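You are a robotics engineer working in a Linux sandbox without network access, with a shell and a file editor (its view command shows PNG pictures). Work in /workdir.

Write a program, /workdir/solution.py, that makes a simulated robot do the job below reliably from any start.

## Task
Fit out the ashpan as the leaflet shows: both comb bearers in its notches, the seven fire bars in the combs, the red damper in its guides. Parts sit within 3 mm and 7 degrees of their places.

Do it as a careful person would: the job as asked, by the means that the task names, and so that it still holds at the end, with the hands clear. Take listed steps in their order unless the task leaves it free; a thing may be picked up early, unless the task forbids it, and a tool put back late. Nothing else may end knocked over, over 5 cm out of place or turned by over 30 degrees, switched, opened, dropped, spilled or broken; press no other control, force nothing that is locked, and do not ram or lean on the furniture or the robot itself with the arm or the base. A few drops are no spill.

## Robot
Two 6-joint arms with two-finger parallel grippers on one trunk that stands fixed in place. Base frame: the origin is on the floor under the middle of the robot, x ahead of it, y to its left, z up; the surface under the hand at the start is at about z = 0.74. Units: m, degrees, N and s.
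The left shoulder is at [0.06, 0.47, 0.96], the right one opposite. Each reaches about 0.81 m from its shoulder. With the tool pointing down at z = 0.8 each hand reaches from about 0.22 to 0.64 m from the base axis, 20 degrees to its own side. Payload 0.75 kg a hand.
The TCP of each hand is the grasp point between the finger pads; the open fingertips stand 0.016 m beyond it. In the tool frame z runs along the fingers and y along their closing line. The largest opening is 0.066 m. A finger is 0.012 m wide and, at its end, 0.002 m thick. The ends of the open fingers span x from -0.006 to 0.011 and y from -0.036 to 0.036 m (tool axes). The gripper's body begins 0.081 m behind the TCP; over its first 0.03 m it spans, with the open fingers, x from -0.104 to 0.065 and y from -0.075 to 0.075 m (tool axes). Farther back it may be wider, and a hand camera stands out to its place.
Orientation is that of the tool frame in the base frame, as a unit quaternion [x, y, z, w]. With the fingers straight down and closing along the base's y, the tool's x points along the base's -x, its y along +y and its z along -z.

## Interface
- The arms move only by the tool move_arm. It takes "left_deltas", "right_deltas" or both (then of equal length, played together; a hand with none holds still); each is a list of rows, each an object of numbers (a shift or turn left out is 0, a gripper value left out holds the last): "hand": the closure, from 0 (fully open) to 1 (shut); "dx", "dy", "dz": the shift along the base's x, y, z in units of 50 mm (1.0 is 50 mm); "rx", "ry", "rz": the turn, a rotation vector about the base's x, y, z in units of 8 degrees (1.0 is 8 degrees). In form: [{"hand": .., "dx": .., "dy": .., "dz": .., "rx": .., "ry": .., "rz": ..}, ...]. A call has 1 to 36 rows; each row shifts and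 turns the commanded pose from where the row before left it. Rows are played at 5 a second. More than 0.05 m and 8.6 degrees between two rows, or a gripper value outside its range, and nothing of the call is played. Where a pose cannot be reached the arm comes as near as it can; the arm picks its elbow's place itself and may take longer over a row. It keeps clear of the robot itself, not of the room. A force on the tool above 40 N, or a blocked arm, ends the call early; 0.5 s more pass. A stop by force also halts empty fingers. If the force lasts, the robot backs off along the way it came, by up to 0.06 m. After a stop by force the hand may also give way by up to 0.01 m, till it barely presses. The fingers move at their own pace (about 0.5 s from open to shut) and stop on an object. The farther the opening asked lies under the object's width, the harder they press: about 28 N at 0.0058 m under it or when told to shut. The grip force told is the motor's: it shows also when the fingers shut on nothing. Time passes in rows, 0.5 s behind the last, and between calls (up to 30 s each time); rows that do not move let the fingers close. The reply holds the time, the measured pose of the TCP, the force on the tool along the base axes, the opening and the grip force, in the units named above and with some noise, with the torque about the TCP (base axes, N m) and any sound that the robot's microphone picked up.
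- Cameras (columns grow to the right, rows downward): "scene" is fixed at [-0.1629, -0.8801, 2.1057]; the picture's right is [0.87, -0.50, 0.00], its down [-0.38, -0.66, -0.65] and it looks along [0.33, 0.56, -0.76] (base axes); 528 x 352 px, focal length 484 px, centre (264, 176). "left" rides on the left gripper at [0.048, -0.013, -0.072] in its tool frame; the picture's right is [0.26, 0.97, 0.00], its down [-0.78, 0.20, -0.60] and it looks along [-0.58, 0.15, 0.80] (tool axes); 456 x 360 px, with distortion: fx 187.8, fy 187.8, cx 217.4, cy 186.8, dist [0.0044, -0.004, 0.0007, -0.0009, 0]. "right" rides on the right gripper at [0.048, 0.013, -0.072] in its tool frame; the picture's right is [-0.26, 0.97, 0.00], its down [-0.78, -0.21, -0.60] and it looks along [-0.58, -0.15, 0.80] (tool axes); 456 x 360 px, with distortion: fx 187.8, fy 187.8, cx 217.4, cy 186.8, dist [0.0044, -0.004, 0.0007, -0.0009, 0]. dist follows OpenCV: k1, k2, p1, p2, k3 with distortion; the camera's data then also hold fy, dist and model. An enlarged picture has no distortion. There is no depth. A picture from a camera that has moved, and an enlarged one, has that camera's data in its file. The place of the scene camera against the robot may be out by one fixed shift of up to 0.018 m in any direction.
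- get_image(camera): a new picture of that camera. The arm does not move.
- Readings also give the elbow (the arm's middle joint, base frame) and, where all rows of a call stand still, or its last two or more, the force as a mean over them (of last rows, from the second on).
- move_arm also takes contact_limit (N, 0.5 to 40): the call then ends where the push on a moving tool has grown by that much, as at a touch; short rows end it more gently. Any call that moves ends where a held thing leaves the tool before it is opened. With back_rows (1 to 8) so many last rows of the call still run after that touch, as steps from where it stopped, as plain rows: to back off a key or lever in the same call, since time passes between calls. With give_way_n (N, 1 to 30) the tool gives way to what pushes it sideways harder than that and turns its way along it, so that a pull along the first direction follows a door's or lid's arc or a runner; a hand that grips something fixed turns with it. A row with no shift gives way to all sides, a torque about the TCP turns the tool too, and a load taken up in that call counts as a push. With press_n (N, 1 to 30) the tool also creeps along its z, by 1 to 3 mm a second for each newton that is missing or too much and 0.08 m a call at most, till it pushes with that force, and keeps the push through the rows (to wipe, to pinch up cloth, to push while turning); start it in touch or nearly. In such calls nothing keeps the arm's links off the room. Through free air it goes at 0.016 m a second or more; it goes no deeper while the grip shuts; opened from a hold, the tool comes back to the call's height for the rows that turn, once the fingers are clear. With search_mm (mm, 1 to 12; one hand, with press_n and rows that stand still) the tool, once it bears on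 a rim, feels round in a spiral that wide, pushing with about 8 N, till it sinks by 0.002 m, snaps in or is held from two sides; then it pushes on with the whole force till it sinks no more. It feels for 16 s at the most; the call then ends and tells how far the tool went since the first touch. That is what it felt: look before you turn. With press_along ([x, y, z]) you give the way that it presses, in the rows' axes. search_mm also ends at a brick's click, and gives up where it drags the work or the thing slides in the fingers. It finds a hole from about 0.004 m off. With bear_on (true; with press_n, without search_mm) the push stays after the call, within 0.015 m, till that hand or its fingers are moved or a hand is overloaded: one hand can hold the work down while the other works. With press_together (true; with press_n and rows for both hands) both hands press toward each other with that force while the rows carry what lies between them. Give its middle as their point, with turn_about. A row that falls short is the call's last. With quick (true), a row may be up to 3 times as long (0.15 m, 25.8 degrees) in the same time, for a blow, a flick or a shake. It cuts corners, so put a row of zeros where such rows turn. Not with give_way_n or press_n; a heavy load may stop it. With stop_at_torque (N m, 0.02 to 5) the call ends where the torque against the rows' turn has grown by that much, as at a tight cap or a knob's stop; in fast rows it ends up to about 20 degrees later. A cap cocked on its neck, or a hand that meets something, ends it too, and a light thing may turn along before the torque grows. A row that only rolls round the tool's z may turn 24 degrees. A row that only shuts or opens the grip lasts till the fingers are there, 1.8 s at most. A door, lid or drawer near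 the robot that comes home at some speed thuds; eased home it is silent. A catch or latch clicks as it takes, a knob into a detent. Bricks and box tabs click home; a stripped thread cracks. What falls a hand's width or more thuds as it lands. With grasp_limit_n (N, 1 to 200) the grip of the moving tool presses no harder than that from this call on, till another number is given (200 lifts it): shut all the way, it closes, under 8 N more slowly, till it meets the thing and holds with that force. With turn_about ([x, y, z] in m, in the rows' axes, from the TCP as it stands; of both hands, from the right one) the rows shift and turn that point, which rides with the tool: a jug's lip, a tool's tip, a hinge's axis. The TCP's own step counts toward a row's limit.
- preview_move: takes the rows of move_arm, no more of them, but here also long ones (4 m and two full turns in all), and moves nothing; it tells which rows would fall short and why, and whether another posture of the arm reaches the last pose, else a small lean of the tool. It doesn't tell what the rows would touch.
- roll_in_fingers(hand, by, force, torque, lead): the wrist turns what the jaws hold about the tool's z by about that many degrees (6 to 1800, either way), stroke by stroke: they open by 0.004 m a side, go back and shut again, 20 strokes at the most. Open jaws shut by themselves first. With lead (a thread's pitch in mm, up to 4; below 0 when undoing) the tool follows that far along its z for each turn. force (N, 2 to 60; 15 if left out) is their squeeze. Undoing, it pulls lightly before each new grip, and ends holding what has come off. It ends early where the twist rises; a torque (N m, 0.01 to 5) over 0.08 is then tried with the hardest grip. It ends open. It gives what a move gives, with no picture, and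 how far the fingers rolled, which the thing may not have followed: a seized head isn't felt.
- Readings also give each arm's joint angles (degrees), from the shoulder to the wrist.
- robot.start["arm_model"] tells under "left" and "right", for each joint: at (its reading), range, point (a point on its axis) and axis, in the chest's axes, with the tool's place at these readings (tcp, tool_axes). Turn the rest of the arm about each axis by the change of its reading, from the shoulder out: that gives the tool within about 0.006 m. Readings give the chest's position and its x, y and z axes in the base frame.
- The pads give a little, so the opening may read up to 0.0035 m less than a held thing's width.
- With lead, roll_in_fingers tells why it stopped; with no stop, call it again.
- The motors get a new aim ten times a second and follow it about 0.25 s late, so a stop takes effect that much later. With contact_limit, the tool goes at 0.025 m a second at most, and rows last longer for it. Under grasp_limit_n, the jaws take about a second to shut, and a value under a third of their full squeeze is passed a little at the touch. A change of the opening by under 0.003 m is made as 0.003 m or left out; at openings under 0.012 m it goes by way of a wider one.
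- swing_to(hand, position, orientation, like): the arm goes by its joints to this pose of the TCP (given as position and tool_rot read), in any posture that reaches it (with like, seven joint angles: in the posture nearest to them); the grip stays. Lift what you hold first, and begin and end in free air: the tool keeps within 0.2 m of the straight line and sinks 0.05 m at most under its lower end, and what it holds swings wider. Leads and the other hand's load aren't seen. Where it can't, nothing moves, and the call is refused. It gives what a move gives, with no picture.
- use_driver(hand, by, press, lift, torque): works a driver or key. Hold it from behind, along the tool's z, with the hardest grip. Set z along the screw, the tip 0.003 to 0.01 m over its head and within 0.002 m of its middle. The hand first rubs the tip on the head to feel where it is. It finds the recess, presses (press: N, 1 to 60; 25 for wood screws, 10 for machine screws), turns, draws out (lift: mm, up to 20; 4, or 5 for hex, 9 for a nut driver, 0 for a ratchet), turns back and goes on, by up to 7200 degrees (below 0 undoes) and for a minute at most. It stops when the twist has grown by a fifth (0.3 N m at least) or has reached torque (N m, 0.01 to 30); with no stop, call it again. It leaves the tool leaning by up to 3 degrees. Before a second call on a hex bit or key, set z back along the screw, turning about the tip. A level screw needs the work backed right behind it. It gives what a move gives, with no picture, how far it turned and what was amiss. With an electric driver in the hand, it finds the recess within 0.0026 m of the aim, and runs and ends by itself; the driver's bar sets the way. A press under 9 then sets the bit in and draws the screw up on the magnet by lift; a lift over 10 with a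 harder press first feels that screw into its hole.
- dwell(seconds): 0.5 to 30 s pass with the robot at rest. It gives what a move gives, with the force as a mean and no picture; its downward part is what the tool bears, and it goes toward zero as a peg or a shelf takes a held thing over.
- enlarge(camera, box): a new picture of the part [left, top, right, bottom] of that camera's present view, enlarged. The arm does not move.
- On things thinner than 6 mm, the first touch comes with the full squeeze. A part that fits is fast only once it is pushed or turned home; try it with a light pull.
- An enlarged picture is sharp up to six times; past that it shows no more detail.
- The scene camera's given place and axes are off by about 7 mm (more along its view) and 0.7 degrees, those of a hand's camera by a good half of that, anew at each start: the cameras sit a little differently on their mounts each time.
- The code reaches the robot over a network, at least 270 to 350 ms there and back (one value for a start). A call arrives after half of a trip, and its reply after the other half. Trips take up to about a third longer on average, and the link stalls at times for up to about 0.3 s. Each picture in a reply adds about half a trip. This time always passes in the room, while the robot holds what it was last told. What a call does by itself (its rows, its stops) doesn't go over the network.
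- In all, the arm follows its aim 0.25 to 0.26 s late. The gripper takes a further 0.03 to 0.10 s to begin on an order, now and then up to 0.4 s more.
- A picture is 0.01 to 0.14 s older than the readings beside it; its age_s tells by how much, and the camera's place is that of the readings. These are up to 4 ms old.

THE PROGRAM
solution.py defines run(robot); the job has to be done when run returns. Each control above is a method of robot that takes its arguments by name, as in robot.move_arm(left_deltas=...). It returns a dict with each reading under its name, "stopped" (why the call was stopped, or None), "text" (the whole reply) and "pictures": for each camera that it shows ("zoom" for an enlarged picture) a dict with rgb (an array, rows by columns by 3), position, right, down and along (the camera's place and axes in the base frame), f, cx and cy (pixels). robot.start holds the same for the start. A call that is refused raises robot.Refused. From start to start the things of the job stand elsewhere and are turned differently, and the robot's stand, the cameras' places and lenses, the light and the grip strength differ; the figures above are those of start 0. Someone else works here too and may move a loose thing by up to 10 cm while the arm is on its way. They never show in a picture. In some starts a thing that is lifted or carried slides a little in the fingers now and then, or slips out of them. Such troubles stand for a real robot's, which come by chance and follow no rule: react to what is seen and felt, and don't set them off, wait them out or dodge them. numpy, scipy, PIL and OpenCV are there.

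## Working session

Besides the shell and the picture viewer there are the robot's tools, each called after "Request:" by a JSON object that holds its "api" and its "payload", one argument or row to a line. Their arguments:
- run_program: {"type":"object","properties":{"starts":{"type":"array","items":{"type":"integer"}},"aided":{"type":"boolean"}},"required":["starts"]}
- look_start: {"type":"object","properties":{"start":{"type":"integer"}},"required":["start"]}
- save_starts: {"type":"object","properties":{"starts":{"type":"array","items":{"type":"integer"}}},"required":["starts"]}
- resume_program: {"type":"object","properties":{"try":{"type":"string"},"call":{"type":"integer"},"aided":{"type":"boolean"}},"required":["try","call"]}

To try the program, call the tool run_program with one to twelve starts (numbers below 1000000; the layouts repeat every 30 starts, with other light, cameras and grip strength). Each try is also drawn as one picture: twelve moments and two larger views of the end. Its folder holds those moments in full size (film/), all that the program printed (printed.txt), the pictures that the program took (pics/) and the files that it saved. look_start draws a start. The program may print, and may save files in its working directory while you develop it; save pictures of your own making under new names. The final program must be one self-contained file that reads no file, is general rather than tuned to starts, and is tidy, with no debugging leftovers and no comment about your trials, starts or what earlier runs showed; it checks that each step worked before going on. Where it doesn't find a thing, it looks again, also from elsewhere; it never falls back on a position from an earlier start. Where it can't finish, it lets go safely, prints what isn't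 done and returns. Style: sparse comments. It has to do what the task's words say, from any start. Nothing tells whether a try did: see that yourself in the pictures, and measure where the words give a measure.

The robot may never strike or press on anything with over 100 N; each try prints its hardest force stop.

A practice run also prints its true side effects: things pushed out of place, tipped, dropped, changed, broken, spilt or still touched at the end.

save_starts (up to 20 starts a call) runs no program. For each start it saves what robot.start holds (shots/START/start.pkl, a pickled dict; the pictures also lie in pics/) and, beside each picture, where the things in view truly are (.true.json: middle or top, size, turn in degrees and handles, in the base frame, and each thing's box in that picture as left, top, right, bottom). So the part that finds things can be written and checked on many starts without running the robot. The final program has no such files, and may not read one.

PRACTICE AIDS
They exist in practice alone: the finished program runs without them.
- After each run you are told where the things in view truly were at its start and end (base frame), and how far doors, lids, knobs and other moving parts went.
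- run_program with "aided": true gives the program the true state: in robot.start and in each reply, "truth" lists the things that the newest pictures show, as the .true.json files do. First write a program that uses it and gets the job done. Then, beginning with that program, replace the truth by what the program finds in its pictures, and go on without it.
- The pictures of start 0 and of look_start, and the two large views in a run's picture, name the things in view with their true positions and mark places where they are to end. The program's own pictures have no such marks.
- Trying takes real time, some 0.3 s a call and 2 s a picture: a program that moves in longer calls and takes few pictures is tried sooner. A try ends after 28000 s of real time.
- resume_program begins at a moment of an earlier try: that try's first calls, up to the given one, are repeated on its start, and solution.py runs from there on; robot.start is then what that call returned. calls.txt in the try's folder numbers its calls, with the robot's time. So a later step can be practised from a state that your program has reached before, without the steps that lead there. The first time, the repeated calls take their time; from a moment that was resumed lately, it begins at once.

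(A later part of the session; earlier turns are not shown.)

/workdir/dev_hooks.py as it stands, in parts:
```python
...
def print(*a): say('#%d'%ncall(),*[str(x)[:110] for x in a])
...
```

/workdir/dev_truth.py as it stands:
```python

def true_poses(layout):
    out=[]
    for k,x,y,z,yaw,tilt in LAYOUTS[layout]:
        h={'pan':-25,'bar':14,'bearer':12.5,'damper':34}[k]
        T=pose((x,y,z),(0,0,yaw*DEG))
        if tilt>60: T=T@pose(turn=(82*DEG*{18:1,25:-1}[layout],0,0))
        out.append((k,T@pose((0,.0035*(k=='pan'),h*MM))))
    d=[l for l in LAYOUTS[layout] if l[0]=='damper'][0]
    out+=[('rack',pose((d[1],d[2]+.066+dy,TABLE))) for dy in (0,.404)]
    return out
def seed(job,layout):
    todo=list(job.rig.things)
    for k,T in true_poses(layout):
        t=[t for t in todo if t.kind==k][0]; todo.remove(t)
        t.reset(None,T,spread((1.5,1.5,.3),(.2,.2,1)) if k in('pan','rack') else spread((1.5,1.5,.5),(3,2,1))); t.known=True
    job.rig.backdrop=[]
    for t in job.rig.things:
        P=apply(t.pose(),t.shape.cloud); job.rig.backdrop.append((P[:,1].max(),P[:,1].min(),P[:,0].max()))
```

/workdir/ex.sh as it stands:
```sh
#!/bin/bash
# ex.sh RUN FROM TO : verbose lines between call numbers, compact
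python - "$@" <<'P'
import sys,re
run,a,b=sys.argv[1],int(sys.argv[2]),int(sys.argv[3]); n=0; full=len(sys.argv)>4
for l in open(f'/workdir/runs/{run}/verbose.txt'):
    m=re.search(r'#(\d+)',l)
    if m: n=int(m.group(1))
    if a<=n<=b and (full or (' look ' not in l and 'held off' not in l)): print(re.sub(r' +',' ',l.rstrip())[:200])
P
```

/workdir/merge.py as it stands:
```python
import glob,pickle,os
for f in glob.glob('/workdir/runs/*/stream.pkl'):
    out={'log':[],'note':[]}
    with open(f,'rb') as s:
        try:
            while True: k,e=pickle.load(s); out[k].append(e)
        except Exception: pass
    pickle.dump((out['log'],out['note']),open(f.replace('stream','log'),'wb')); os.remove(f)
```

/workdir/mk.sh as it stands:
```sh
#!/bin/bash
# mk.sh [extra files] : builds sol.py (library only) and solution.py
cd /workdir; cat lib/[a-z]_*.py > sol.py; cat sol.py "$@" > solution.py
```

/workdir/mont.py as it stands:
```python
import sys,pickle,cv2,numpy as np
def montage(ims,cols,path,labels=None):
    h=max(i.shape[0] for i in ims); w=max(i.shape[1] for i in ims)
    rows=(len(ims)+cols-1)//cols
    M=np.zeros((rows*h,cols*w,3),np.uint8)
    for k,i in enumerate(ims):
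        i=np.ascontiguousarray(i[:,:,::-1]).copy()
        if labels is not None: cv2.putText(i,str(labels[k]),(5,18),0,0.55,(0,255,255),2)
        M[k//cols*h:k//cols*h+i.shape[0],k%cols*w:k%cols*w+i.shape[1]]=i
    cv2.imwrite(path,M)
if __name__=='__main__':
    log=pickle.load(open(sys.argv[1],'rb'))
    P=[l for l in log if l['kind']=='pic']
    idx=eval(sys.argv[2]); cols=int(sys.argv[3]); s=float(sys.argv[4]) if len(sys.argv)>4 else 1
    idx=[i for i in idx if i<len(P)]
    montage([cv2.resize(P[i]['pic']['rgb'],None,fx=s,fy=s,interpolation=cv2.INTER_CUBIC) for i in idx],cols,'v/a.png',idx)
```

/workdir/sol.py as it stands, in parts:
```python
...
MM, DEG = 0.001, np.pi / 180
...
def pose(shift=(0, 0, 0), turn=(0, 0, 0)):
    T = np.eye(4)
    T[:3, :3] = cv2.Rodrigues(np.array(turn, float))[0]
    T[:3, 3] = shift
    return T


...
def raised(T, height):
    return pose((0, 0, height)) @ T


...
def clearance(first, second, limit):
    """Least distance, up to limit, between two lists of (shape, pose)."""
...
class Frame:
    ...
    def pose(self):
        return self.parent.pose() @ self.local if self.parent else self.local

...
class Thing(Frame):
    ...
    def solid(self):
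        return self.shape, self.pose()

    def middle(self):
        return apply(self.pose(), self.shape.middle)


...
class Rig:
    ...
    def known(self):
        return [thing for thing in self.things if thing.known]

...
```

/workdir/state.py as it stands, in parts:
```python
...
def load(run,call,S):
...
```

```bash
cd /workdir && python3 merge.py >/dev/null 2>&1; ./ex.sh 033_start600025 295 425
```

```text
 #295 reach l z 128.8 miss [-0.6 0.04 0.39] F [-0.2 0. -2. ] gap 17.1
 #296 gap l 40.0 -> 40.2 0.0 t 503.3
 SEATED fire bar 6 [-0.16 0.1 0.19 -2.24 -0.11 0.12] doubt [0.25 0.17 0.21 0.86 0.19 0.14]
!! DRAG #298 bar5 right [ 375. -115. 744.] [-83. -0. 1.] at [ 20. -5. -13.] by [-72. 3. 0.]
 #300 gap r 30.0 -> 30.3 0.1 t 519.4
 #303 gap r 0.0 -> 0.0 19.1 t 523.4
 #304 reach r z 36.5 miss [-0.17 1.46 -0.23] F [-3.1 -3. 0.2] gap 0.0
 #305 reach r z 23.5 miss [-0.55 0.67 1.73] F [-4. -2.7 4.8] gap 0.0
 #306 reach r z 21.5 miss [1.27 1.98 3.99] F [-1.7 -2.4 4.7] gap 0.0
 #307 reach r z 19.5 miss [1.51 2.21 5.81] F [-3.7 -3.4 10. ] gap 0.0
 #308 reach r z 17.5 miss [2.11 2.57 8. ] F [-5.3 -5.3 13.2] gap 0.0
 #309 reach r z 17.5 miss [8.18 0.07 7.04] F [4.7 2. 2.6] gap 0.0
 #310 reach r z 17.5 miss [ 8.2 -0.28 6.91] F [3.9 1.4 3.2] gap 0.0
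 #311 reach r z 24.4 miss [-0.1 0.37 0.12] F [0.4 0. 1. ] gap 0.0
 #312 reach r z 84.5 miss [-0.1 -0.82 -0.97] F [ 0.9 -0.4 -2.3] gap 0.0
!! #312 Looking again: a bar had to be slid clear
BACK_OFF #312 left
BACK_OFF #312 right
 #314 gap l 66.0 -> 66.0 0.0 t 546.4
 #325 gap r 66.0 -> 66.0 0.1 t 566.6
 review pan0:0.76 bea3:0.50 bea4:0.62 bar6:0.79 bar7:0.89 bar8:0.80 bar9:0.78 bar10:0.83 bar11:0.84 dam12:0.66
 adopt 1500 bar5 [ 325. -107. 745.] [ 82. 0. 179.]
 review bar5:0.77
 searched; missing [] cpu 117 mem 492
 stock bar5 [ 325. -106. 744.] [ 83. -0. 179.]
TAKE #334 bar5 right r-82 o7 l-28 gap 34 [ 325. -106. 744.] [ 83. -0. 179.]
 #335 gap r 34.0 -> 33.9 0.1 t 587.9
 #338 reach r z 40.9 miss [1. 0.28 0.95] F [1.1 1.2 1.4] gap 33.9
 #339 reach r z 20.9 miss [ 0.68 -2.13 -0.71] F [ 0.3 -1.5 1.7] gap 33.9
 #340 reach r z 20.9 miss [1.24 0.31 0.67] F [-0.4 -0.9 -1.5] gap 33.9
 #341 reach r z 19.1 miss [ 0.97 -0.56 0.6 ] F [-2.2 -3.4 4. ] gap 33.6
 #342 reach r z 16.6 miss [ 1.02 -0.15 2.99] F [-3.9 -4.7 8.7] gap 33.0
 #343 gap r 0.0 -> 27.3 27.1 t 601.5
 #344 reach r z 79.6 miss [-3.44 -1.92 -6.42] F [-1.1 0.7 -8.8] gap 27.3
 swing found [np.float64(0.49)]
 held [ 2.21 -0.4 0.95 -6.69 36.73 3.07] doubt [0.25 0.51 0.39 0.37 0.28 0.37]
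 #346 reach r z 15.1 miss [2.42 2.04 5.69] F [-5. -6.9 9.7] gap 27.3
 #347 gap r 33.3 -> 32.7 0.0 t 608.2
 #348 reach r z 79.6 miss [ 0.83 -0.8 4.41] F [ 0.4 -0.3 -2.1] gap 33.3
!! #348 Looking again: a bar swung down in the fingers
BACK_OFF #348 left
BACK_OFF #348 right
 #349 gap r 38.3 -> 38.1 0.0 t 611.3
 #350 reach r z 141.1 miss [1.45 0.32 1.13] F [ 0.7 -0.2 -1.2] gap 38.1
 #362 gap r 66.0 -> 66.0 0.1 t 637.2
 review pan0:0.77 bea3:0.51 bea4:0.66 bar6:0.81 bar7:0.90 bar8:0.82 bar9:0.81 bar10:0.83 bar11:0.83 dam12:0.63
 adopt 1500 bar5 [ 326. -106. 745.] [-82. 0. -0.]
 review bar5:0.77
 searched; missing [] cpu 128 mem 492
 stock bar5 [ 326. -106. 744.] [-82. 0. -1.]
TAKE #371 bar5 right r82 o7 l-28 gap 34 [ 326. -106. 744.] [-82. 0. -1.]
 #372 gap r 34.0 -> 33.9 0.1 t 659.9
 #375 reach r z 41.0 miss [-0.03 -1.47 -1.84] F [ 0.1 -0.3 0.8] gap 33.9
 #376 reach r z 41.0 miss [-0.13 -0.39 -1. ] F [ 1.2 1.4 -1.9] gap 33.9
 #377 reach r z 21.0 miss [ 0.31 -0.03 0.33] F [-1.6 -2.3 2.1] gap 33.9
 #378 reach r z 18.8 miss [0.01 0.17 0.98] F [-1.8 -3.2 3.4] gap 34.2
 #379 reach r z 16.3 miss [0.04 0.38 3.3 ] F [-5.4 -5.5 8.6] gap 34.5
 #380 gap r 0.0 -> 27.3 27.1 t 673.4
 #381 reach r z 79.6 miss [-2.99 -2.58 -6.17] F [-0.3 0. -8.1] gap 27.0
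 swing found [np.float64(0.64)]
 held [ 3.82 -0.77 -2.28 -2.76 34.55 1.24] doubt [0.26 0.69 0.51 0.48 0.38 0.49]
 #383 reach r z 15.3 miss [1.15 2.61 6.87] F [-4.6 -5.7 8.5] gap 27.0
 #384 gap r 33.0 -> 33.3 1.2 t 680.1
 #385 reach r z 79.8 miss [2.33 2.59 3.37] F [-0.8 -0.5 -2.2] gap 33.0
!! #385 Looking again: a bar swung down in the fingers
BACK_OFF #385 left
BACK_OFF #385 right
 #386 gap r 38.0 -> 38.1 0.1 t 683.2
 #387 reach r z 140.1 miss [1.7 0.63 3.45] F [-0.5 -0.1 -2.3] gap 38.1
 #399 gap r 66.0 -> 66.0 0.0 t 709.1
 review pan0:0.78 bea3:0.50 bea4:0.65 bar6:0.81 bar7:0.90 bar8:0.82 bar9:0.82 bar10:0.84 bar11:0.83 dam12:0.59
 adopt 1500 bar5 [ 326. -106. 745.] [-82. 0. -1.]
 review bar5:0.78
 searched; missing [] cpu 139 mem 492
 stock bar5 [ 327. -106. 744.] [-83. 0. -1.]
TAKE #408 bar5 right r82 o7 l-28 gap 34 [ 327. -106. 744.] [-83. 0. -1.]
 #409 gap r 34.0 -> 33.9 0.1 t 731.9
 #412 reach r z 40.9 miss [2.82 0.25 1.7 ] F [ 0.4 -0.2 1.2] gap 33.9
 #413 reach r z 20.9 miss [ 0.67 -0.82 -0.47] F [ 0.1 -0.9 1.5] gap 33.9
 #414 reach r z 17.9 miss [0.14 0.2 1.91] F [-1.8 -0.7 4.4] gap 33.9
 #415 reach r z 15.4 miss [0.25 0.39 3.94] F [-6.7 -6.1 10.4] gap 34.5
 #416 gap r 0.0 -> 27.6 27.3 t 744.0
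 #417 reach r z 79.5 miss [-2.84 -1.67 -7.4 ] F [-1.2 -0.4 -8.5] gap 27.0
 swing found [np.float64(0.56)]
 held [ 1.52 -0.38 1.56 -5.98 32.72 1.91] doubt [0.2 0.7 0.49 0.41 0.35 0.49]
 #419 reach r z 14.2 miss [1.71 2.08 7.2 ] F [-6. -6.9 12.1] gap 27.0
 #420 gap r 33.0 -> 33.6 1.3 t 751.1
 #421 reach r z 79.7 miss [2.49 1.55 3.88] F [ 0.4 -0.3 -2.4] gap 33.0
!! #421 Looking again: a bar swung down in the fingers
BACK_OFF #421 left
BACK_OFF #421 right
 #422 gap r 38.0 -> 38.1 0.0 t 753.9
 #423 reach r z 141.0 miss [ 1.77 -0.05 2.56] F [-0.5 0.1 -2. ] gap 38.1
```

```bash
cd /workdir && for r in 033_start600018 033_start138 033_start145 033_start487737 033_start163 033_start274; do echo == $r; grep -n "TAKE.* r-\?[89][02]" runs/$r/verbose.txt | cut -c1-110; done
```

```text
== 033_start600018
411:TAKE #365 bar5 left r-82 o-7 l0 gap 32 [370. 297. 744.] [ 83.   0. 179.]
== 033_start138
157:TAKE #164 bea3 right r-90 o-10 l40 gap 32 [ 432. -233.  775.] [ 71.  -1. 164.]
252:TAKE #249 bea4 right r90 o-10 l15 gap 32 [ 435. -206.  772.] [-91.  -0.  -5.]
692:TAKE #620 bar5 left r-82 o-7 l0 gap 39 [365. 295. 745.] [ 83.  -0. 178.]
981:TAKE #924 dam12 left r-90 o32 l-15 gap 56 [631. 540. 750.] [  80.    0. -179.]
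== 033_start145
645:TAKE #553 bar5 right r-82 o0 l-15 gap 39 [ 311. -107.  744.] [ 83.   0. 180.]
829:TAKE #726 dam12 right r90 o-32 l15 gap 51 [ 397. -128.  750.] [-99.  -6. -32.]
== 033_start487737
154:TAKE #148 bea3 right r-90 o-10 l28 gap 37 [ 398. -280.  772.] [ 90.  -0. 177.]
== 033_start163
140:TAKE #141 bea3 right r90 o-10 l28 gap 32 [ 401. -247.  772.] [ -91.    0. -169.]
== 033_start274
132:TAKE #132 bea4 right r90 o-10 l28 gap 32 [ 448. -281.  774.] [-89.   0.   2.]
```

```bash
cd /workdir && grep -n "TAKE\|held \|swing found\|DRAG" runs/033_start600025/verbose.txt | awk -F: '$1>330' | sed 's/  */ /g' | cut -c1-130 | head -60; echo; grep -h -B1 -A14 "TAKE.*bar.* r-\?82" runs/0{29,30,31,32,33}_*/verbose.txt | grep "TAKE\|held \|gap . 0.0" | sed 's/  */ /g' | cut -c1-100 | grep -A2 "TAKE.* r-\?82" | grep -v "^--" | head -120
```

```text
335: held [ 1.48 -0.01 0.75 -0.65 -3.38 0.01] doubt [0.24 0.11 0.23 0.47 0.16 0.11]
340: held [ 1.96 -0.04 1.15 -1.1 -3.22 0.01] doubt [0.26 0.11 0.22 0.54 0.17 0.11]
348:!! DRAG #298 bar5 right [ 375. -115. 744.] [-83. -0. 1.] at [ 20. -5. -13.] by [-72. 3. 0.]
383:TAKE #334 bar5 right r-82 o7 l-28 gap 34 [ 325. -106. 744.] [ 83. -0. 179.]
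394: swing found [np.float64(0.49)]
395: held [ 2.21 -0.4 0.95 -6.69 36.73 3.07] doubt [0.25 0.51 0.39 0.37 0.28 0.37]
422:TAKE #371 bar5 right r82 o7 l-28 gap 34 [ 326. -106. 744.] [-82. 0. -1.]
433: swing found [np.float64(0.64)]
434: held [ 3.82 -0.77 -2.28 -2.76 34.55 1.24] doubt [0.26 0.69 0.51 0.48 0.38 0.49]
461:TAKE #408 bar5 right r82 o7 l-28 gap 34 [ 327. -106. 744.] [-83. 0. -1.]
471: swing found [np.float64(0.56)]
472: held [ 1.52 -0.38 1.56 -5.98 32.72 1.91] doubt [0.2 0.7 0.49 0.41 0.35 0.49]
499:TAKE #444 bar5 right r82 o7 l-28 gap 34 [ 327. -106. 745.] [-82. 0. -2.]
511: swing found [np.float64(0.73)]
512: held [ 2.33 -0.67 1.1 -4.89 35.54 2.46] doubt [0.24 0.47 0.39 0.47 0.29 0.35]
539:TAKE #482 bar5 right r82 o7 l-28 gap 32 [ 328. -106. 744.] [-82. 0. -1.]
550: swing found [np.float64(0.72)]
551: held [ 3.17 -0.38 -1.79 -3.02 35.25 1.64] doubt [0.27 0.45 0.35 0.46 0.26 0.32]
578:TAKE #519 bar5 right r82 o7 l-28 gap 32 [ 328. -106. 744.] [-82. -0. -1.]
587: swing found [np.float64(0.53)]
588: held [-0.98 -5.61 -3.59 -7.63 38.46 -1.05] doubt [0.23 0.91 0.68 0.44 0.47 0.61]
615:TAKE #554 bar5 right r82 o7 l-28 gap 32 [ 328. -106. 744.] [-82. 0. -0.]
626: swing found [np.float64(0.59)]
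627: held [ 0.68 -0.87 -1.93 -1.15 35.3 0.55] doubt [0.21 0.46 0.36 0.65 0.28 0.32]
654:TAKE #591 bar5 right r82 o7 l-28 gap 32 [ 330. -106. 744.] [-82. 0. -0.]
665: swing found [np.float64(0.69)]
666: held [ 3.44 -0.6 0.37 -2.69 33.85 2.03] doubt [0.27 0.47 0.4 0.53 0.3 0.33]
693:TAKE #628 bar5 right r82 o7 l-40 gap 34 [ 329. -106. 744.] [-83. 0. 1.]
706: swing found [np.float64(0.67)]
707: held [ 1.84 -0.15 -1.57 -0.55 30.28 0.06] doubt [0.3 0.23 0.3 0.45 0.24 0.16]
734:TAKE #667 bar5 right r82 o7 l-40 gap 32 [ 331. -106. 744.] [-82. 0. 0.]
745: swing found [np.float64(0.64)]
746: held [-6.35 -1.35 2.66 -2.82 32.73 -1.09] doubt [1.1 0.39 0.33 0.4 0.24 0.27]
773:!! DRAG #704 bar5 right [ 333. -106. 744.] [-82. 0. -0.] at [-40. -4. -13.] by [-24. -1. 0.]

TAKE #421 bar5 left r82 o-7 l0 gap 34 [368. 295. 745.] [-82. 0. -2.]
 #427 gap l 0.0 -> 27.9 27.0 t 792.6
 held [ 1.72 0.43 -1.01 0.62 0.15 1.16] doubt [0.72 0.28 0.16 0.42 0.15 0.41]
TAKE #379 bar5 left r82 o7 l0 gap 39 [361. 299. 747.] [-82. -0. -2.]
 #386 gap l 0.0 -> 27.8 33.1 t 689.3
 held [ 0.52 -0.27 0.66 -3.1 1.31 0.51] doubt [0.77 0.44 0.16 1.26 0.16 0.47]
TAKE #461 bar5 left r-82 o7 l0 gap 39 [364. 296. 747.] [ 82. 1. 179.]
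 #467 gap l 0.0 -> 27.4 28.7 t 822.7
TAKE #480 bar5 left r-82 o-7 l0 gap 34 [365. 296. 745.] [ 83. -0. -179.]
 #486 gap l 0.0 -> 28.1 28.7 t 861.5
 held [ 0.37 0.47 -0.91 -2.04 -0.07 0.37] doubt [0.81 0.3 0.17 0.43 0.16 0.44]
TAKE #453 bar5 left r82 o-7 l0 gap 34 [368. 297. 749.] [-81. -1. -1.]
 #459 gap l 0.0 -> 27.3 27.2 t 1053.6
 held [-1.34 0.28 -3.26 1.48 -1.32 0.43] doubt [1.05 0.34 0.18 0.45 0.2 0.7 ]
TAKE #244 bar5 right r82 o0 l15 gap 39 [338. -75. 744.] [-83. -0. -72.]
 #251 gap r 0.0 -> 27.8 23.0 t 466.1
TAKE #275 bar5 right r82 o0 l15 gap 39 [306. -86. 744.] [-83. -1. -64.]
 #281 gap r 0.0 -> 27.8 22.9 t 530.8
TAKE #304 bar5 right r82 o0 l15 gap 39 [297. -89. 748.] [-82. 0. -65.]
 #312 gap r 0.0 -> 27.6 23.4 t 597.4
TAKE #335 bar5 right r82 o0 l15 gap 39 [ 257. -110. 745.] [-83. 0. -64.]
 #341 gap r 0.0 -> 0.0 18.2 t 655.8
TAKE #425 bar5 right r82 o-7 l15 gap 39 [ 249. -113. 746.] [-83. -1. -63.]
 #432 gap r 0.0 -> 0.0 17.9 t 842.2
TAKE #455 bar5 right r82 o0 l-40 gap 39 [ 239. -116. 746.] [-83. 0. -66.]
 #463 gap r 0.0 -> 27.8 23.0 t 908.6
 held [-2.23 0.21 -0.96 1.59 0.13 -0.07] doubt [0.25 0.25 0.16 0.98 0.15 0.14]
TAKE #620 bar5 left r-82 o-7 l0 gap 39 [365. 295. 745.] [ 83. -0. 178.]
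 #627 gap l 0.0 -> 28.2 22.5 t 1215.2
 held [-0.82 0.04 -0.24 5.08 -0.8 1.1 ] doubt [0.7 0.26 0.16 0.42 0.13 0.41]
TAKE #553 bar5 right r-82 o0 l-15 gap 39 [ 311. -107. 744.] [ 83. 0. 180.]
 #560 gap r 0.0 -> 27.8 33.1 t 1070.0
 held [-0.13 0.47 0.25 -4.99 25.69 1.27] doubt [0.19 0.2 0.19 0.34 0.16 0.15]
TAKE #365 bar5 left r-82 o-7 l0 gap 32 [370. 297. 744.] [ 83. 0. 179.]
 #373 gap l 0.0 -> 28.1 22.3 t 680.0
 held [ 1.04 0.36 -1.35 1.14 -0.67 1. ] doubt [0.73 0.28 0.17 0.42 0.15 0.41]
TAKE #334 bar5 right r-82 o7 l-28 gap 34 [ 325. -106. 744.] [ 83. -0. 179.]
 #343 gap r 0.0 -> 27.3 27.1 t 601.5
 held [ 2.21 -0.4 0.95 -6.69 36.73 3.07] doubt [0.25 0.51 0.39 0.37 0.28 0.37]
TAKE #371 bar5 right r82 o7 l-28 gap 34 [ 326. -106. 744.] [-82. 0. -1.]
 #380 gap r 0.0 -> 27.3 27.1 t 673.4
 held [ 3.82 -0.77 -2.28 -2.76 34.55 1.24] doubt [0.26 0.69 0.51 0.48 0.38 0.49]
TAKE #408 bar5 right r82 o7 l-28 gap 34 [ 327. -106. 744.] [-83. 0. -1.]
 #416 gap r 0.0 -> 27.6 27.3 t 744.0
 held [ 1.52 -0.38 1.56 -5.98 32.72 1.91] doubt [0.2 0.7 0.49 0.41 0.35 0.49]
TAKE #444 bar5 right r82 o7 l-28 gap 34 [ 327. -106. 745.] [-82. 0. -2.]
 #454 gap r 0.0 -> 27.3 26.9 t 816.7
 held [ 2.33 -0.67 1.1 -4.89 35.54 2.46] doubt [0.24 0.47 0.39 0.47 0.29 0.35]
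TAKE #482 bar5 right r82 o7 l-28 gap 32 [ 328. -106. 744.] [-82. 0. -1.]
 #491 gap r 0.0 -> 27.3 27.1 t 888.7
 held [ 3.17 -0.38 -1.79 -3.02 35.25 1.64] doubt [0.27 0.45 0.35 0.46 0.26 0.32]
TAKE #519 bar5 right r82 o7 l-28 gap 32 [ 328. -106. 744.] [-82. -0. -1.]
 #526 gap r 0.0 -> 27.3 27.5 t 958.5
 held [-0.98 -5.61 -3.59 -7.63 38.46 -1.05] doubt [0.23 0.91 0.68 0.44 0.47 0.61]
TAKE #554 bar5 right r82 o7 l-28 gap 32 [ 328. -106. 744.] [-82. 0. -0.]
 #563 gap r 0.0 -> 27.3 27.1 t 1031.3
 held [ 0.68 -0.87 -1.93 -1.15 35.3 0.55] doubt [0.21 0.46 0.36 0.65 0.28 0.32]
TAKE #591 bar5 right r82 o7 l-28 gap 32 [ 330. -106. 744.] [-82. 0. -0.]
 #600 gap r 0.0 -> 27.3 27.4 t 1103.8
 held [ 3.44 -0.6 0.37 -2.69 33.85 2.03] doubt [0.27 0.47 0.4 0.53 0.3 0.33]
TAKE #628 bar5 right r82 o7 l-40 gap 34 [ 329. -106. 744.] [-83. 0. 1.]
 #639 gap r 0.0 -> 27.3 27.3 t 1179.6
 held [ 1.84 -0.15 -1.57 -0.55 30.28 0.06] doubt [0.3 0.23 0.3 0.45 0.24 0.16]
TAKE #667 bar5 right r82 o7 l-40 gap 32 [ 331. -106. 744.] [-82. 0. 0.]
 #676 gap r 0.0 -> 27.3 27.0 t 1251.6
 held [-6.35 -1.35 2.66 -2.82 32.73 -1.09] doubt [1.1 0.39 0.33 0.4 0.24 0.27]
```

```bash
cd /workdir && cat ov.py | head -30; python3 ov.py 033_start600025 "[336,345,373,382]"
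```

```text
import sys,pickle,cv2,glob,numpy as np
from mont import montage
log,N=pickle.load(open(glob.glob(f'runs/{sys.argv[1]}/log.pkl')[0],'rb'))
L={n[1]:n for n in N if n[0]=='look'}; want=eval(sys.argv[2])
L=[L[k] for k in want if k in L][:12]
montage([cv2.imdecode(np.frombuffer(n[2],np.uint8),1)[:,:,::-1] for n in L],3 if len(L)<=9 else 4,'v/a.png',[n[1] for n in L])
```

View /workdir/v/a.png

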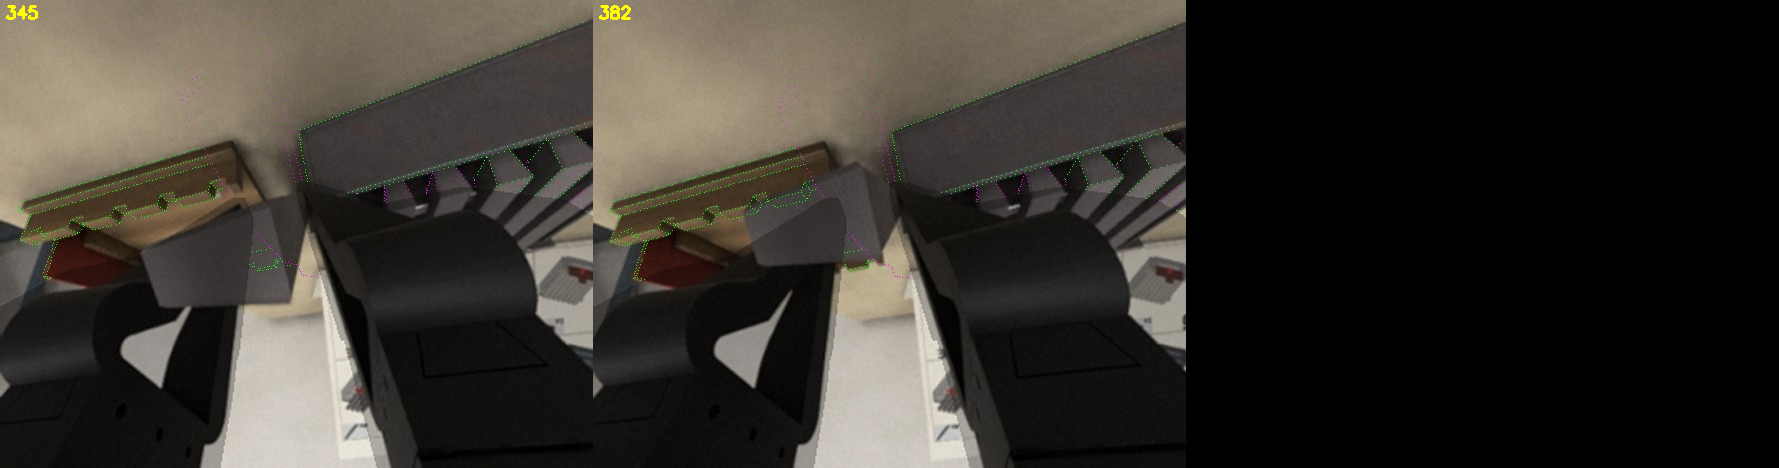

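```bash
cd /workdir && grep -h -A16 "TAKE.*bar.* r-\?82" runs/0{1,2}*/verbose.txt 2>/dev/null | grep "TAKE\|held \|gap . 0.0\|Looking" | sed 's/  */ /g' | sed 's/doubt.*//' | cut -c1-100 | awk '/TAKE/{ if (l) print l; l=$0; keep=($0 ~ / r-?82/); n=0; if(!keep) l=""; next} {if (keep && n<2) {l=l " |" $0; n++}} END{print l}' | cut -c1-190
```

```text
TAKE #339 bar5 left r82 o-14 l-0 gap 32 [395. 139. 766.] [ -30. 0. -178.] | #345 gap l 0.0 -> 27.3 28.3 t 550.8 | held off [ 0.81 0.28 -0.15 -2.04 -0.32 -0.78] 
TAKE #1330 bar9 left r82 o0 l28 gap 39 [439. 328. 750.] [-87. 2. 67.] | #1336 gap l 0.0 -> 27.9 31.5 t 2289.2 |!! #1337 Looking again: a move was stopped: stopped in row 6 (left hand): the h
TAKE #1349 bar9 left r82 o-0 l28 gap 39 [441. 324. 750.] [-88. 2. 61.] | #1355 gap l 0.0 -> 27.9 31.8 t 2323.7 | held off [-0.07 -0.02 0.67 1.1 1.11 2.14] 
TAKE #493 bar11 left r82 o0 l15 gap 39 [364. 391. 744.] [-83. -0. 33.] | #499 gap l 0.0 -> 28.0 30.8 t 962.9 | held [-0.47 -0.36 0.63 -0.54 0.69 -0.23] 
TAKE #581 bar7 left r82 o0 l15 gap 39 [409. 160. 770.] [ -48. -2. -175.] | #587 gap l 0.0 -> 27.4 31.3 t 1120.9 | held [-0.44 0.19 1.84 2.2 1.28 0.02] 
TAKE #529 bar9 left r-82 o0 l15 gap 39 [420. 402. 743.] [ 81. -0. 118.] | #538 gap l 0.0 -> 27.5 25.1 t 992.0 | held [ 0.23 -0.14 -0.06 -1.85 1.89 -0.05] 
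TAKE #292 bar5 left r82 o-14 l0 gap 32 [377. 290. 744.] [-82. 0. -1.] | #300 gap l 0.0 -> 27.6 32.9 t 557.9 | held [ 0.05 0.64 -0.65 1. -1.84 0.96] 
TAKE #352 bar5 right r-82 o24 l-28 gap 34 [ 343. -115. 744.] [ 83. 0. 175.] | #360 gap r 0.0 -> 26.7 22.0 t 684.5 | held [-2.19 -0.87 -1.57 7.9 37.13 -0.57] 
TAKE #478 bar5 right r82 o14 l0 gap 39 [272. -42. 745.] [-82. -0. 106.] | #486 gap r 0.0 -> 27.5 22.1 t 949.4 |!! #487 Looking again: a move was stopped: stopped in row 7 (right hand): the h
TAKE #385 bar5 right r82 o0 l15 gap 39 [301. 5. 744.] [-81. 0. -92.] | #393 gap r 0.0 -> 27.6 32.9 t 745.6 | held [ 3.95 -0.36 -1.15 1.54 -0.61 0.07] 
TAKE #423 bar6 left r82 o0 l15 gap 39 [338. 37. 744.] [-82. 0. -84.] | #431 gap l 0.0 -> 27.6 32.4 t 816.9 | held [1.01 0.35 0.46 0.29 1.6 0.57] 
TAKE #352 bar5 right r82 o7 l-15 gap 39 [ 315. -106. 743.] [-83. -0. -4.] | #358 gap r 0.0 -> 27.7 33.3 t 682.6 | held [-0.48 0.11 1.34 -1.99 28.01 1.15] 
TAKE #348 bar5 left r-82 o0 l15 gap 39 [393. 146. 772.] [84. -0. 2.] | #355 gap l 0.0 -> 28.0 31.0 t 658.3 | held [ 0.29 -0.14 -0.08 6.35 0.7 0.61] 
TAKE #502 bar10 left r-82 o0 l15 gap 39 [312. 596. 744.] [ 84. -0. 131.] | #508 gap l 0.0 -> 27.8 33.1 t 943.4 | held [ 1.74 -0.3 1.62 -1.61 0.49 -0.27] 
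TAKE #523 bar10 left r-82 o0 l28 gap 39 [298. 546. 744.] [ 83. -0. 111.] | #529 gap l 0.0 -> 27.4 32.7 t 981.5 | held [ 2.12 -0.06 0.26 -2.98 0.38 -0.29] 
TAKE #553 bar10 left r82 o0 l28 gap 32 [427. 42. 806.] [-83. -0. -65.] | #560 gap l 0.0 -> 27.8 33.0 t 1074.3 | held [ 1.28 -0.03 -0.43 -1.39 -1.5 0.46] 
TAKE #605 bar5 left r82 o7 l0 gap 39 [360. 297. 745.] [-83. -0. -1.] | #613 gap l 0.0 -> 28.1 19.9 t 1139.0 | held [ 0.11 -0.4 1.39 -1.06 0.84 0.24] 
TAKE #619 bar5 left r82 o0 l15 gap 39 [296. 80. 746.] [-82. -0. -90.] | #625 gap l 0.0 -> 27.7 20.3 t 1161.9 | held [-0.18 -0.1 0.17 -2.19 0.88 0.02] 
TAKE #388 bar5 right r-82 o0 l-15 gap 39 [ 311. -106. 743.] [ 82. -0. 180.] | #394 gap r 0.0 -> 27.6 26.9 t 763.9 | held [ 0.78 0.32 0.22 -2.6 25.14 0.37] 
TAKE #421 bar5 left r82 o-7 l0 gap 34 [368. 295. 745.] [-82. 0. -2.] | #427 gap l 0.0 -> 27.9 27.0 t 792.6 | held [ 1.72 0.43 -1.01 0.62 0.15 1.16] 
TAKE #379 bar5 left r82 o7 l0 gap 39 [361. 299. 747.] [-82. -0. -2.] | #386 gap l 0.0 -> 27.8 33.1 t 689.3 | held [ 0.52 -0.27 0.66 -3.1 1.31 0.51] 
TAKE #461 bar5 left r-82 o7 l0 gap 39 [364. 296. 747.] [ 82. 1. 179.] | #467 gap l 0.0 -> 27.4 28.7 t 822.7 |!! #468 Looking again: a part has slipped from the fingers
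TAKE #480 bar5 left r-82 o-7 l0 gap 34 [365. 296. 745.] [ 83. -0. -179.] | #486 gap l 0.0 -> 28.1 28.7 t 861.5 | held [ 0.37 0.47 -0.91 -2.04 -0.07 0.37] 
```

```bash
cd /workdir && cat state.py | head -50; cat t_plan.py | head -40; python3 - <<'E'
import pickle,numpy as np
np.set_printoptions(precision=1,suppress=True,linewidth=200)
log,N=pickle.load(open('runs/033_start600025/log.pkl','rb'))
for a in (341,378,414):
    for i in range(a,a+4):
        r=log[i][2]
        print(i,log[i][0],np.array(r['right_position'])*1000,r['right_contact_force'],r['right_torque'],r['right_finger_gap'])
print([n[1] for n in N if n[0]=='look' and 330<n[1]<385])
E
```

```text
"""state.py RUN CALL... : replay a run with its own program, export the belief just before these calls"""
import sys,os,pickle,types,numpy as np,cv2,tempfile
def export(job):
    B=job.rig.belief; idx={id(f):i for i,f in enumerate(B.frames)}
    return dict(P=B.P.copy(),frames=[(None if f.local is None else f.local.copy(),idx.get(id(f.parent)),getattr(f,'known',None),getattr(f,'offset',None),getattr(f,'q',None)) for f in B.frames],
      backdrop=list(job.rig.backdrop),spot=job.spot,arms=[(a.gap,idx.get(id(a.held)),a.held and tuple(tuple(v) if isinstance(v,tuple) else v for v in a.grip.recipe),a.lag.gain.copy(),a.bias.copy()) for a in job.rig.arms],start=job.rig.robot.start)
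def load(run,call,S):
    d=pickle.load(open(f'/workdir/st/{run}_{call}.pkl','rb'))
    class R: start=d['start']
    job=S.Job(R); B=job.rig.belief; B.P=d['P']
    for f,(local,parent,known,offset,q) in zip(B.frames,d['frames']):
        f.local,f.parent=local,None if parent is None else B.frames[parent]
        if known is not None: f.known=known
        if offset is not None: f.offset,f.q=offset,q
    job.rig.backdrop,job.spot=d['backdrop'],d['spot']
    for a,(gap,held,recipe,gain,bias) in zip(job.rig.arms,d['arms']):
        a.gap,a.lag.gain,a.bias=gap,gain,bias
        if held is not None: a.held=B.frames[held]; a.grip=S.Grip(recipe[0],S.Face(*recipe[1]),*recipe[2:]).moved(S.invert(a.held.local))
    return job
if __name__=='__main__':
    run,calls=sys.argv[1],[int(c) for c in sys.argv[2:]]
    src=open(f'/workdir/runs/{run}/solution.py').read().split('\nimport pickle, time, traceback')[0]
    d=f'/tmp/replay/{run}'; os.makedirs(d,exist_ok=True); os.chdir(d)
    S=types.ModuleType('S'); exec(src,S.__dict__); S.NOTES=[]; S.keep=lambda *a:None
    np.set_printoptions(precision=2,suppress=True,linewidth=200)
    log,_=pickle.load(open(f'/workdir/runs/{run}/log.pkl','rb'))
    def picture(p,i,c):
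        return {**p,'rgb':cv2.imdecode(np.frombuffer(p['rgb'],np.uint8),1)}
    class Done(BaseException): pass
    class Seq:
        class Refused(Exception): pass
        start=log[0][2]; i=0
        @property
        def log(s): return log[:s.i+1]
        def __getattr__(s,name):
            def call(**k):
                s.i+=1
                if s.i in calls: pickle.dump(export(job),open(f'/workdir/st/{run}_{s.i}.pkl','wb')); print('saved',s.i,flush=True)
                if s.i>=max(calls): raise Done
                n,_,r=log[s.i]; assert n==name,(s.i,n,name)
                if isinstance(r,tuple): raise s.Refused(r[1])
                return {**r,'pictures':{c:picture(p,s.i,c) for c,p in r['pictures'].items()}} if r.get('pictures') else r
            return call
    job=S.Job(Seq())
    try: job.work(); job.finish()
    except Done: pass
from sol import *
from layouts import LAYOUTS
exec(open('dev_truth.py').read())
import pickle,time,sys
np.set_printoptions(precision=2,suppress=True,linewidth=200)
def gname(g):
    k,face,o,l,y=g.recipe; t=np.degrees(np.arcsin((invert(g.tilted(0).pinch)@g.pinch)[2,1]))
    return 'r%.0f%s o%.0f l%.0f'%(g.roll/DEG,"'"*face.cost,o,l)+(' t%.0f'%t if abs(t)>1 else '')
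def make(L):
    class R: start=pickle.load(open(f'shots/{L}/start.pkl','rb'))
    job=Job(R); seed(job,L)
    for a in job.rig.arms: a.joints.q=HOME*a.mirror
    return job
if __name__=='__main__':
  for L in (eval(sys.argv[1])):
    job=make(L); t0=time.time(); out=[]; pl=job.planner
    p=pl.pull(job.scout.seats)
    if p:
        out.append('PULL %s %s sw%d %s %.0fs'%(p[0].side[0],gname(p[1]),p[1].recipe[1].swivel,(step_between(pl.pan.pose(),p[2])/spread(1,1))[[0,1,5]],time.time()-t0)); pl.pan.local=p[2]
    for seat in job.scout.seats:
        spare=[p for p in job.rig.known() if p.kind==seat.kind and not job.seated(p)]
        for part in pl.rank(spare,[s for s in job.open_seats() if s.kind==seat.kind]):
            plan=pl.pick(part,pl.puts(seat))
            if plan: break
        if not plan:
            t1=time.time(); r=pl.rescue(part,pl.puts(seat))
            if r:
                out.append('DRAG %s at %s by %s %.0fs'%(r[0].side[0],apply(r[1],TIP)/MM,r[2]/MM,time.time()-t1)); part.local=pose(r[2])@part.local; plan=pl.pick(part,pl.puts(seat))
        if plan:
            arm,grip,gap=plan; s='%s %s g%.0f'%(arm.side[0],gname(grip),(gap-grip.width)/MM); grip=grip.tilted(0)
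            while pl.put(arm,grip,seat)[1] is None:
                T=pl.depot(arm,grip,part,pl.puts(seat))
                if T is not None:
                    part.reset(None,T,np.zeros(6)); arm,grip,gap=pl.pick(part,pl.puts(seat)); s+=' -table(%.2f %.2f)-> %s %s'%(*T[:2,3],arm.side[0],gname(grip)); grip=grip.tilted(0); continue
                grip=pl.relay(arm,grip,part.kind,pl.puts(seat))[1]; arm=job.rig.other(arm); s+=' => '+gname(grip)
            out.append(s)
        else: out.append('FAIL %s picks %d puts %d'%(part.pose()[:2,3],len(pl.picks(part)),len(pl.puts(seat))))
        part.reset(job.scout.pan,seat.locals[0],np.zeros(6))
    print(L,'%.0fs'%(time.time()-t0),' | '.join(out).replace('r0 ','').replace(' g12',''),flush=True)
341 move_arm [ 313.4 -115.2  756.8] [-2.2, -3.4, 4.0] [0.07, 0.07, 0.03] 0.0336
342 move_arm [ 313.4 -114.9  756.7] [-3.9, -4.7, 8.7] [0.11, 0.06, 0.09] 0.033
343 move_arm [ 313.5 -114.7  756.7] [-2.5, -4.8, 9.7] [0.11, -0.08, -0.08] 0.0273
344 move_arm [ 308.9 -115.6  809.7] [-1.1, 0.7, -8.8] [-0.01, 0.15, 0.07] 0.0273
378 move_arm [ 312.3 -114.7  756.7] [-1.8, -3.2, 3.4] [-0.09, 0.06, -0.04] 0.0342
379 move_arm [ 312.3 -114.6  756.5] [-5.4, -5.5, 8.6] [-0.03, 0.12, 0.04] 0.0345
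380 move_arm [ 312.7 -114.6  756.6] [-3.3, -4.4, 9.1] [-0.04, 0.06, -0.02] 0.0273
381 move_arm [ 308.6 -116.2  809.8] [-0.3, 0.0, -8.1] [-0.04, 0.14, 0.03] 0.027
414 move_arm [ 313.1 -115.4  757. ] [-1.8, -0.7, 4.4] [-0.08, 0.03, -0.01] 0.0339
415 move_arm [ 313.2 -115.2  756.4] [-6.7, -6.1, 10.4] [-0.15, 0.08, -0.01] 0.0345
416 move_arm [ 313.8 -114.7  756.6] [-4.5, -5.7, 10.0] [-0.14, 0.09, -0.02] 0.0276
417 move_arm [ 309.7 -115.4  808.6] [-1.2, -0.4, -8.5] [-0.09, 0.15, 0.03] 0.027
[331, 333, 334, 331, 334, 337, 345, 353, 354, 356, 357, 359, 360, 364, 365, 367, 368, 370, 371, 354, 357, 360, 365, 368, 371, 374, 382]
```

```bash
cd /workdir && python3 ov.py 033_start600025 "[334,337,371,374,345,382]"; (time python3 state.py 033_start600025 299 335 338 344 > /tmp/state.out 2>&1) 2>&1 | grep real; tail -3 /tmp/state.out
```

```text
real	1m48.140s
saved 335
saved 338
saved 344
```

View /workdir/v/a.png

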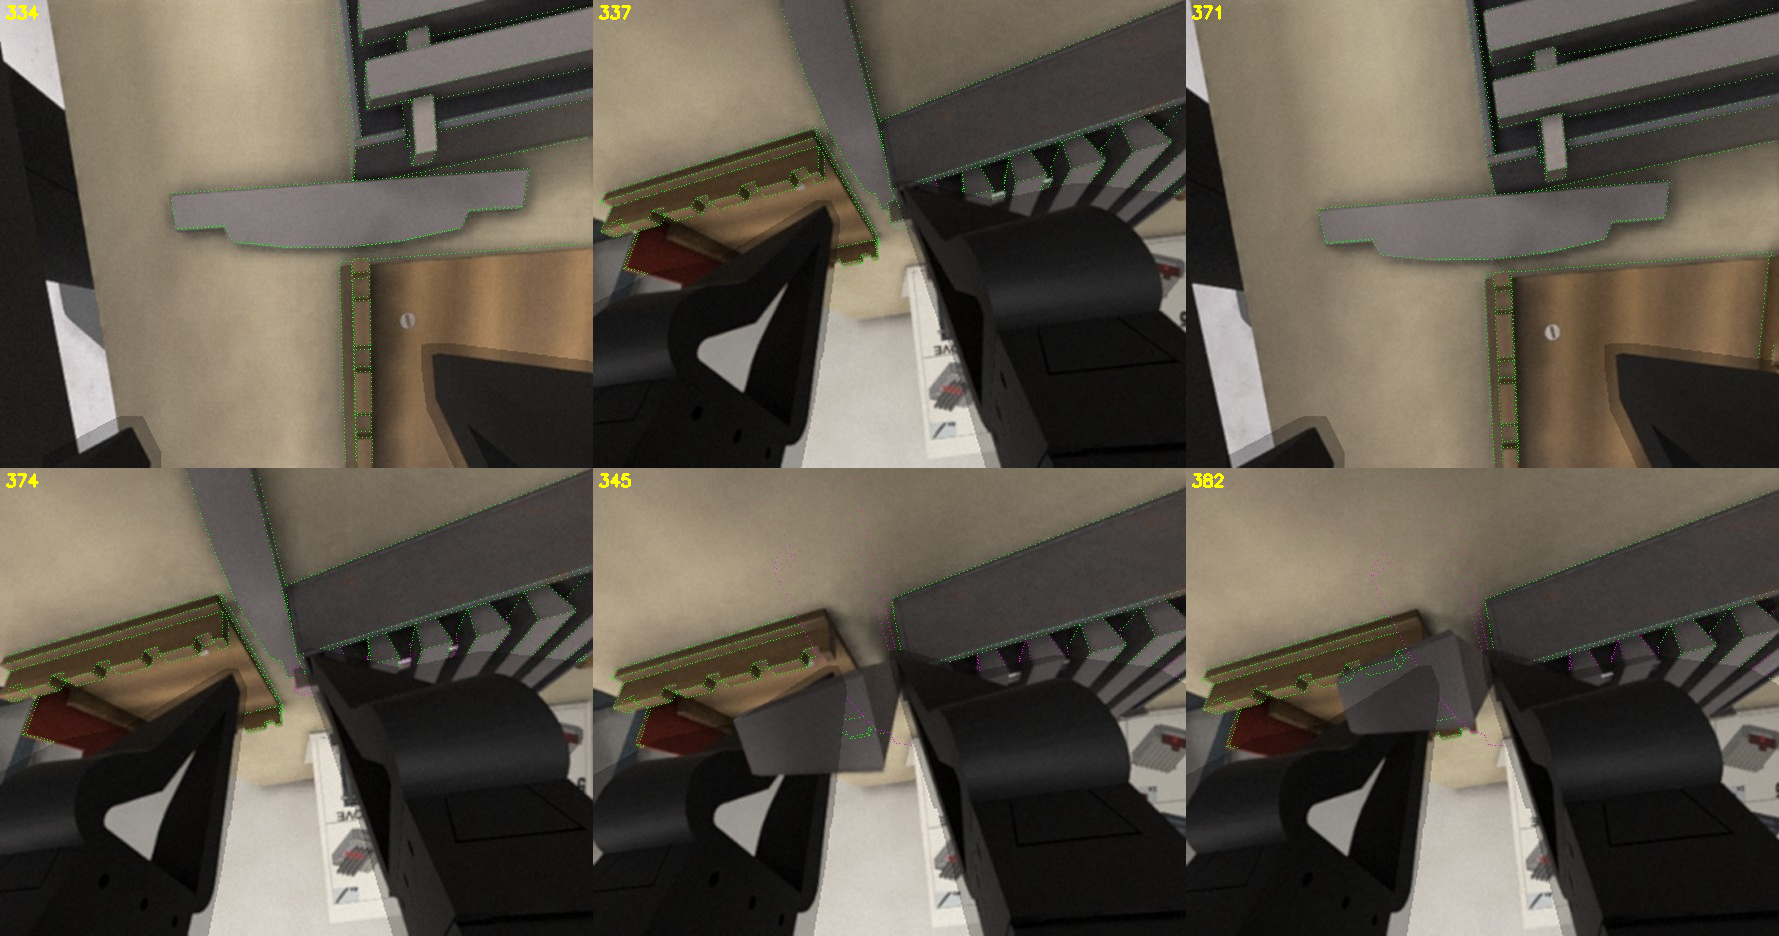

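```bash
cd /workdir && ./mk.sh && cat lib/e_route.py | sed -n 1,75p && cat > t_lift.py <<'E'
import sol as S, state, numpy as np, sys
from sol import *
np.set_printoptions(precision=1,suppress=True,linewidth=200)
job=state.load('033_start600025',338,S); rig=job.rig
part=rig.things[5]; print(part.kind,part.middle()/MM)
for h in (0,9,18,24,30,36,42,48,54,60):
    T=raised(part.pose(),h*MM)
    print(h,[(t.kind,round(clearance([(part.shape,T)],[t.solid()],.01)/MM,1)) for t in rig.known() if t is not part and clearance([(part.shape,T)],[t.solid()],.01)<.008])
E
python3 t_lift.py
```

```text
    # ------------------------------------------------------------ keeping clear

    def around(self, but):
        return [thing.solid() for thing in self.known() if thing is not but]

    def clear(self, arm, T, gap, but, need):
        """Whether the arm, with its tool at T, keeps off the furniture and that far from all things but one."""
        solids = arm.solids(arm.solve(T), gap)
        return self.open_room(solids[:5]) > 1.5 * MM and clearance(solids, self.around(but), need + MM) > need

    def apart(self, thing, T, limit):
        """How far a thing at the pose T would stay from all others that it doesn't carry."""
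        return clearance([(thing.shape, T)], [t.solid() for t in self.known() if thing not in (t, t.parent)], limit)

    def room(self, arm, q):
        """How clear the arm and its load stay; the other arm counts at half its distance."""
        solids = arm.solids(q) + ([(arm.held.shape, arm.pose_at(q) @ arm.held.local)] if arm.held else [])
        hand, upper_arm = solids[:5] + solids[7:], solids[6]
        limit = clearance(solids, self.around(arm.held), clearance(hand, [upper_arm], min(0.03, self.open_room(hand))))
        return clearance(solids, self.other(arm).solids(), 2 * limit) / 2 if limit > 0 else limit

    def note_room(self, thing):
        """Where a thing of the job stands, the leaflet does not."""
        points = apply(thing.pose(), thing.shape.cloud)
        self.backdrop.append((points[:, 1].max(), points[:, 1].min(), points[:, 0].max()))

    def on_table(self, shape, T):
        """Whether a thing at T keeps off the table's near and right edges, which run close by the racks."""
        low = apply(T, shape.cloud).min(0)[:2]
        return any((low > rack.middle()[:2] - (0.18, 0.11)).all() for rack in self.known() if rack.kind == 'rack')

    def open_room(self, solids):
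        """Distance to the table, to the robot's own stand and to the space behind the work, where the leaflet leans."""
        x, y, z = np.vstack([apply(T, shape.cloud) for shape, T in solids]).T
        back = np.full(len(x), 0.56)
        for left, right, far in self.backdrop:
            back = np.where((y > right - 0.1) & (y < left + 0.1), np.maximum(back, far + 0.04), back)
        stand = np.maximum.reduce([x - 0.185, z - 0.865, 0.8 - z])
        return min((z - TABLE).min() + 2 * MM, (back + 0.45 * (z - TABLE) - x).min(), stand.min())

    def route(self, arm, goal):
        """A clear path of joint angles to the goal, or None. It may be tight only near ends that are."""
        start = arm.joints.q
        moved = np.linalg.norm((arm.nominal(goal) - arm.nominal(start))[:3, 3])
        t = np.linspace(0, 1, int(max(6, moved / 0.015, np.abs(goal - start).max() / (5 * DEG))) + 1)[1:, None]
        need = np.minimum(0.018, np.minimum(*(0.9 * self.room(arm, q) - 1.5 * MM + 0.08 * moved * gone
                                              for q, gone in ((start, t[:, 0]), (goal, 1 - t[:, 0])))))
        margin = min(-8 * DEG, arm.slack(start).min() - DEG, arm.slack(goal).min() - DEG)
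        lifts = [np.array([0, -back, fold, 0, back - fold, 0])
                 for back, fold in ((0, 0), (5, 1), (11, 4), (20, 13), (35, 30), (55, 50))]
        for detour in lifts + [lifts[k % 6] + RANDOM.normal(size=6) * (20, 8, 12, 20, 20, 30) for k in range(90)]:
            path = start + t * (goal - start) + np.minimum(1, 3.5 * np.minimum(t, 1 - t)) * detour * DEG
            if all(arm.allows(path[i], margin) and self.room(arm, path[i]) >= need[i] for i in RANDOM.permutation(len(t))):
                return path
        return None

    def go(self, arm, goal):
        path = self.route(arm, goal)
        if path is None:
            raise Setback(f'the {arm.side} arm finds no clear way')
        self.follow(arm, path)


def facing(yaw, lean):
    """Tool orientation: the camera looks toward yaw, and a positive lean turns it further down."""
    return pose(turn=(0, 0, yaw)) @ pose(turn=(0, lean + np.pi, 0))


def viewpoint(arm, spot, distance, yaw, lean):
    """Joint angles that show the spot in the part of the picture that the fingers leave free."""
    T = facing(yaw, lean)
    camera = T @ arm.camera.local
    T[:3, 3] = spot - apply(camera, distance * unit(np.array([0, -0.55, 1])))
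    return arm.solve(T)
bar [ 322.7 -106.4  745.9]
0 [('pan', np.float64(-0.5)), ('rack', np.float64(6.7))]
9 [('pan', np.float64(-0.5)), ('rack', np.float64(7.0))]
18 [('pan', np.float64(-0.5)), ('bearer', np.float64(7.2))]
24 [('pan', np.float64(-0.5)), ('bearer', np.float64(2.5))]
30 [('pan', np.float64(-0.5)), ('bearer', np.float64(-2.6))]
36 [('pan', np.float64(-0.5)), ('bearer', np.float64(-4.5))]
42 [('pan', np.float64(-0.5)), ('bearer', np.float64(-3.7))]
48 [('pan', np.float64(-0.1)), ('bearer', np.float64(-4.5))]
54 [('pan', np.float64(5.5)), ('bearer', np.float64(0.5))]
60 [('bearer', np.float64(6.4))]
```

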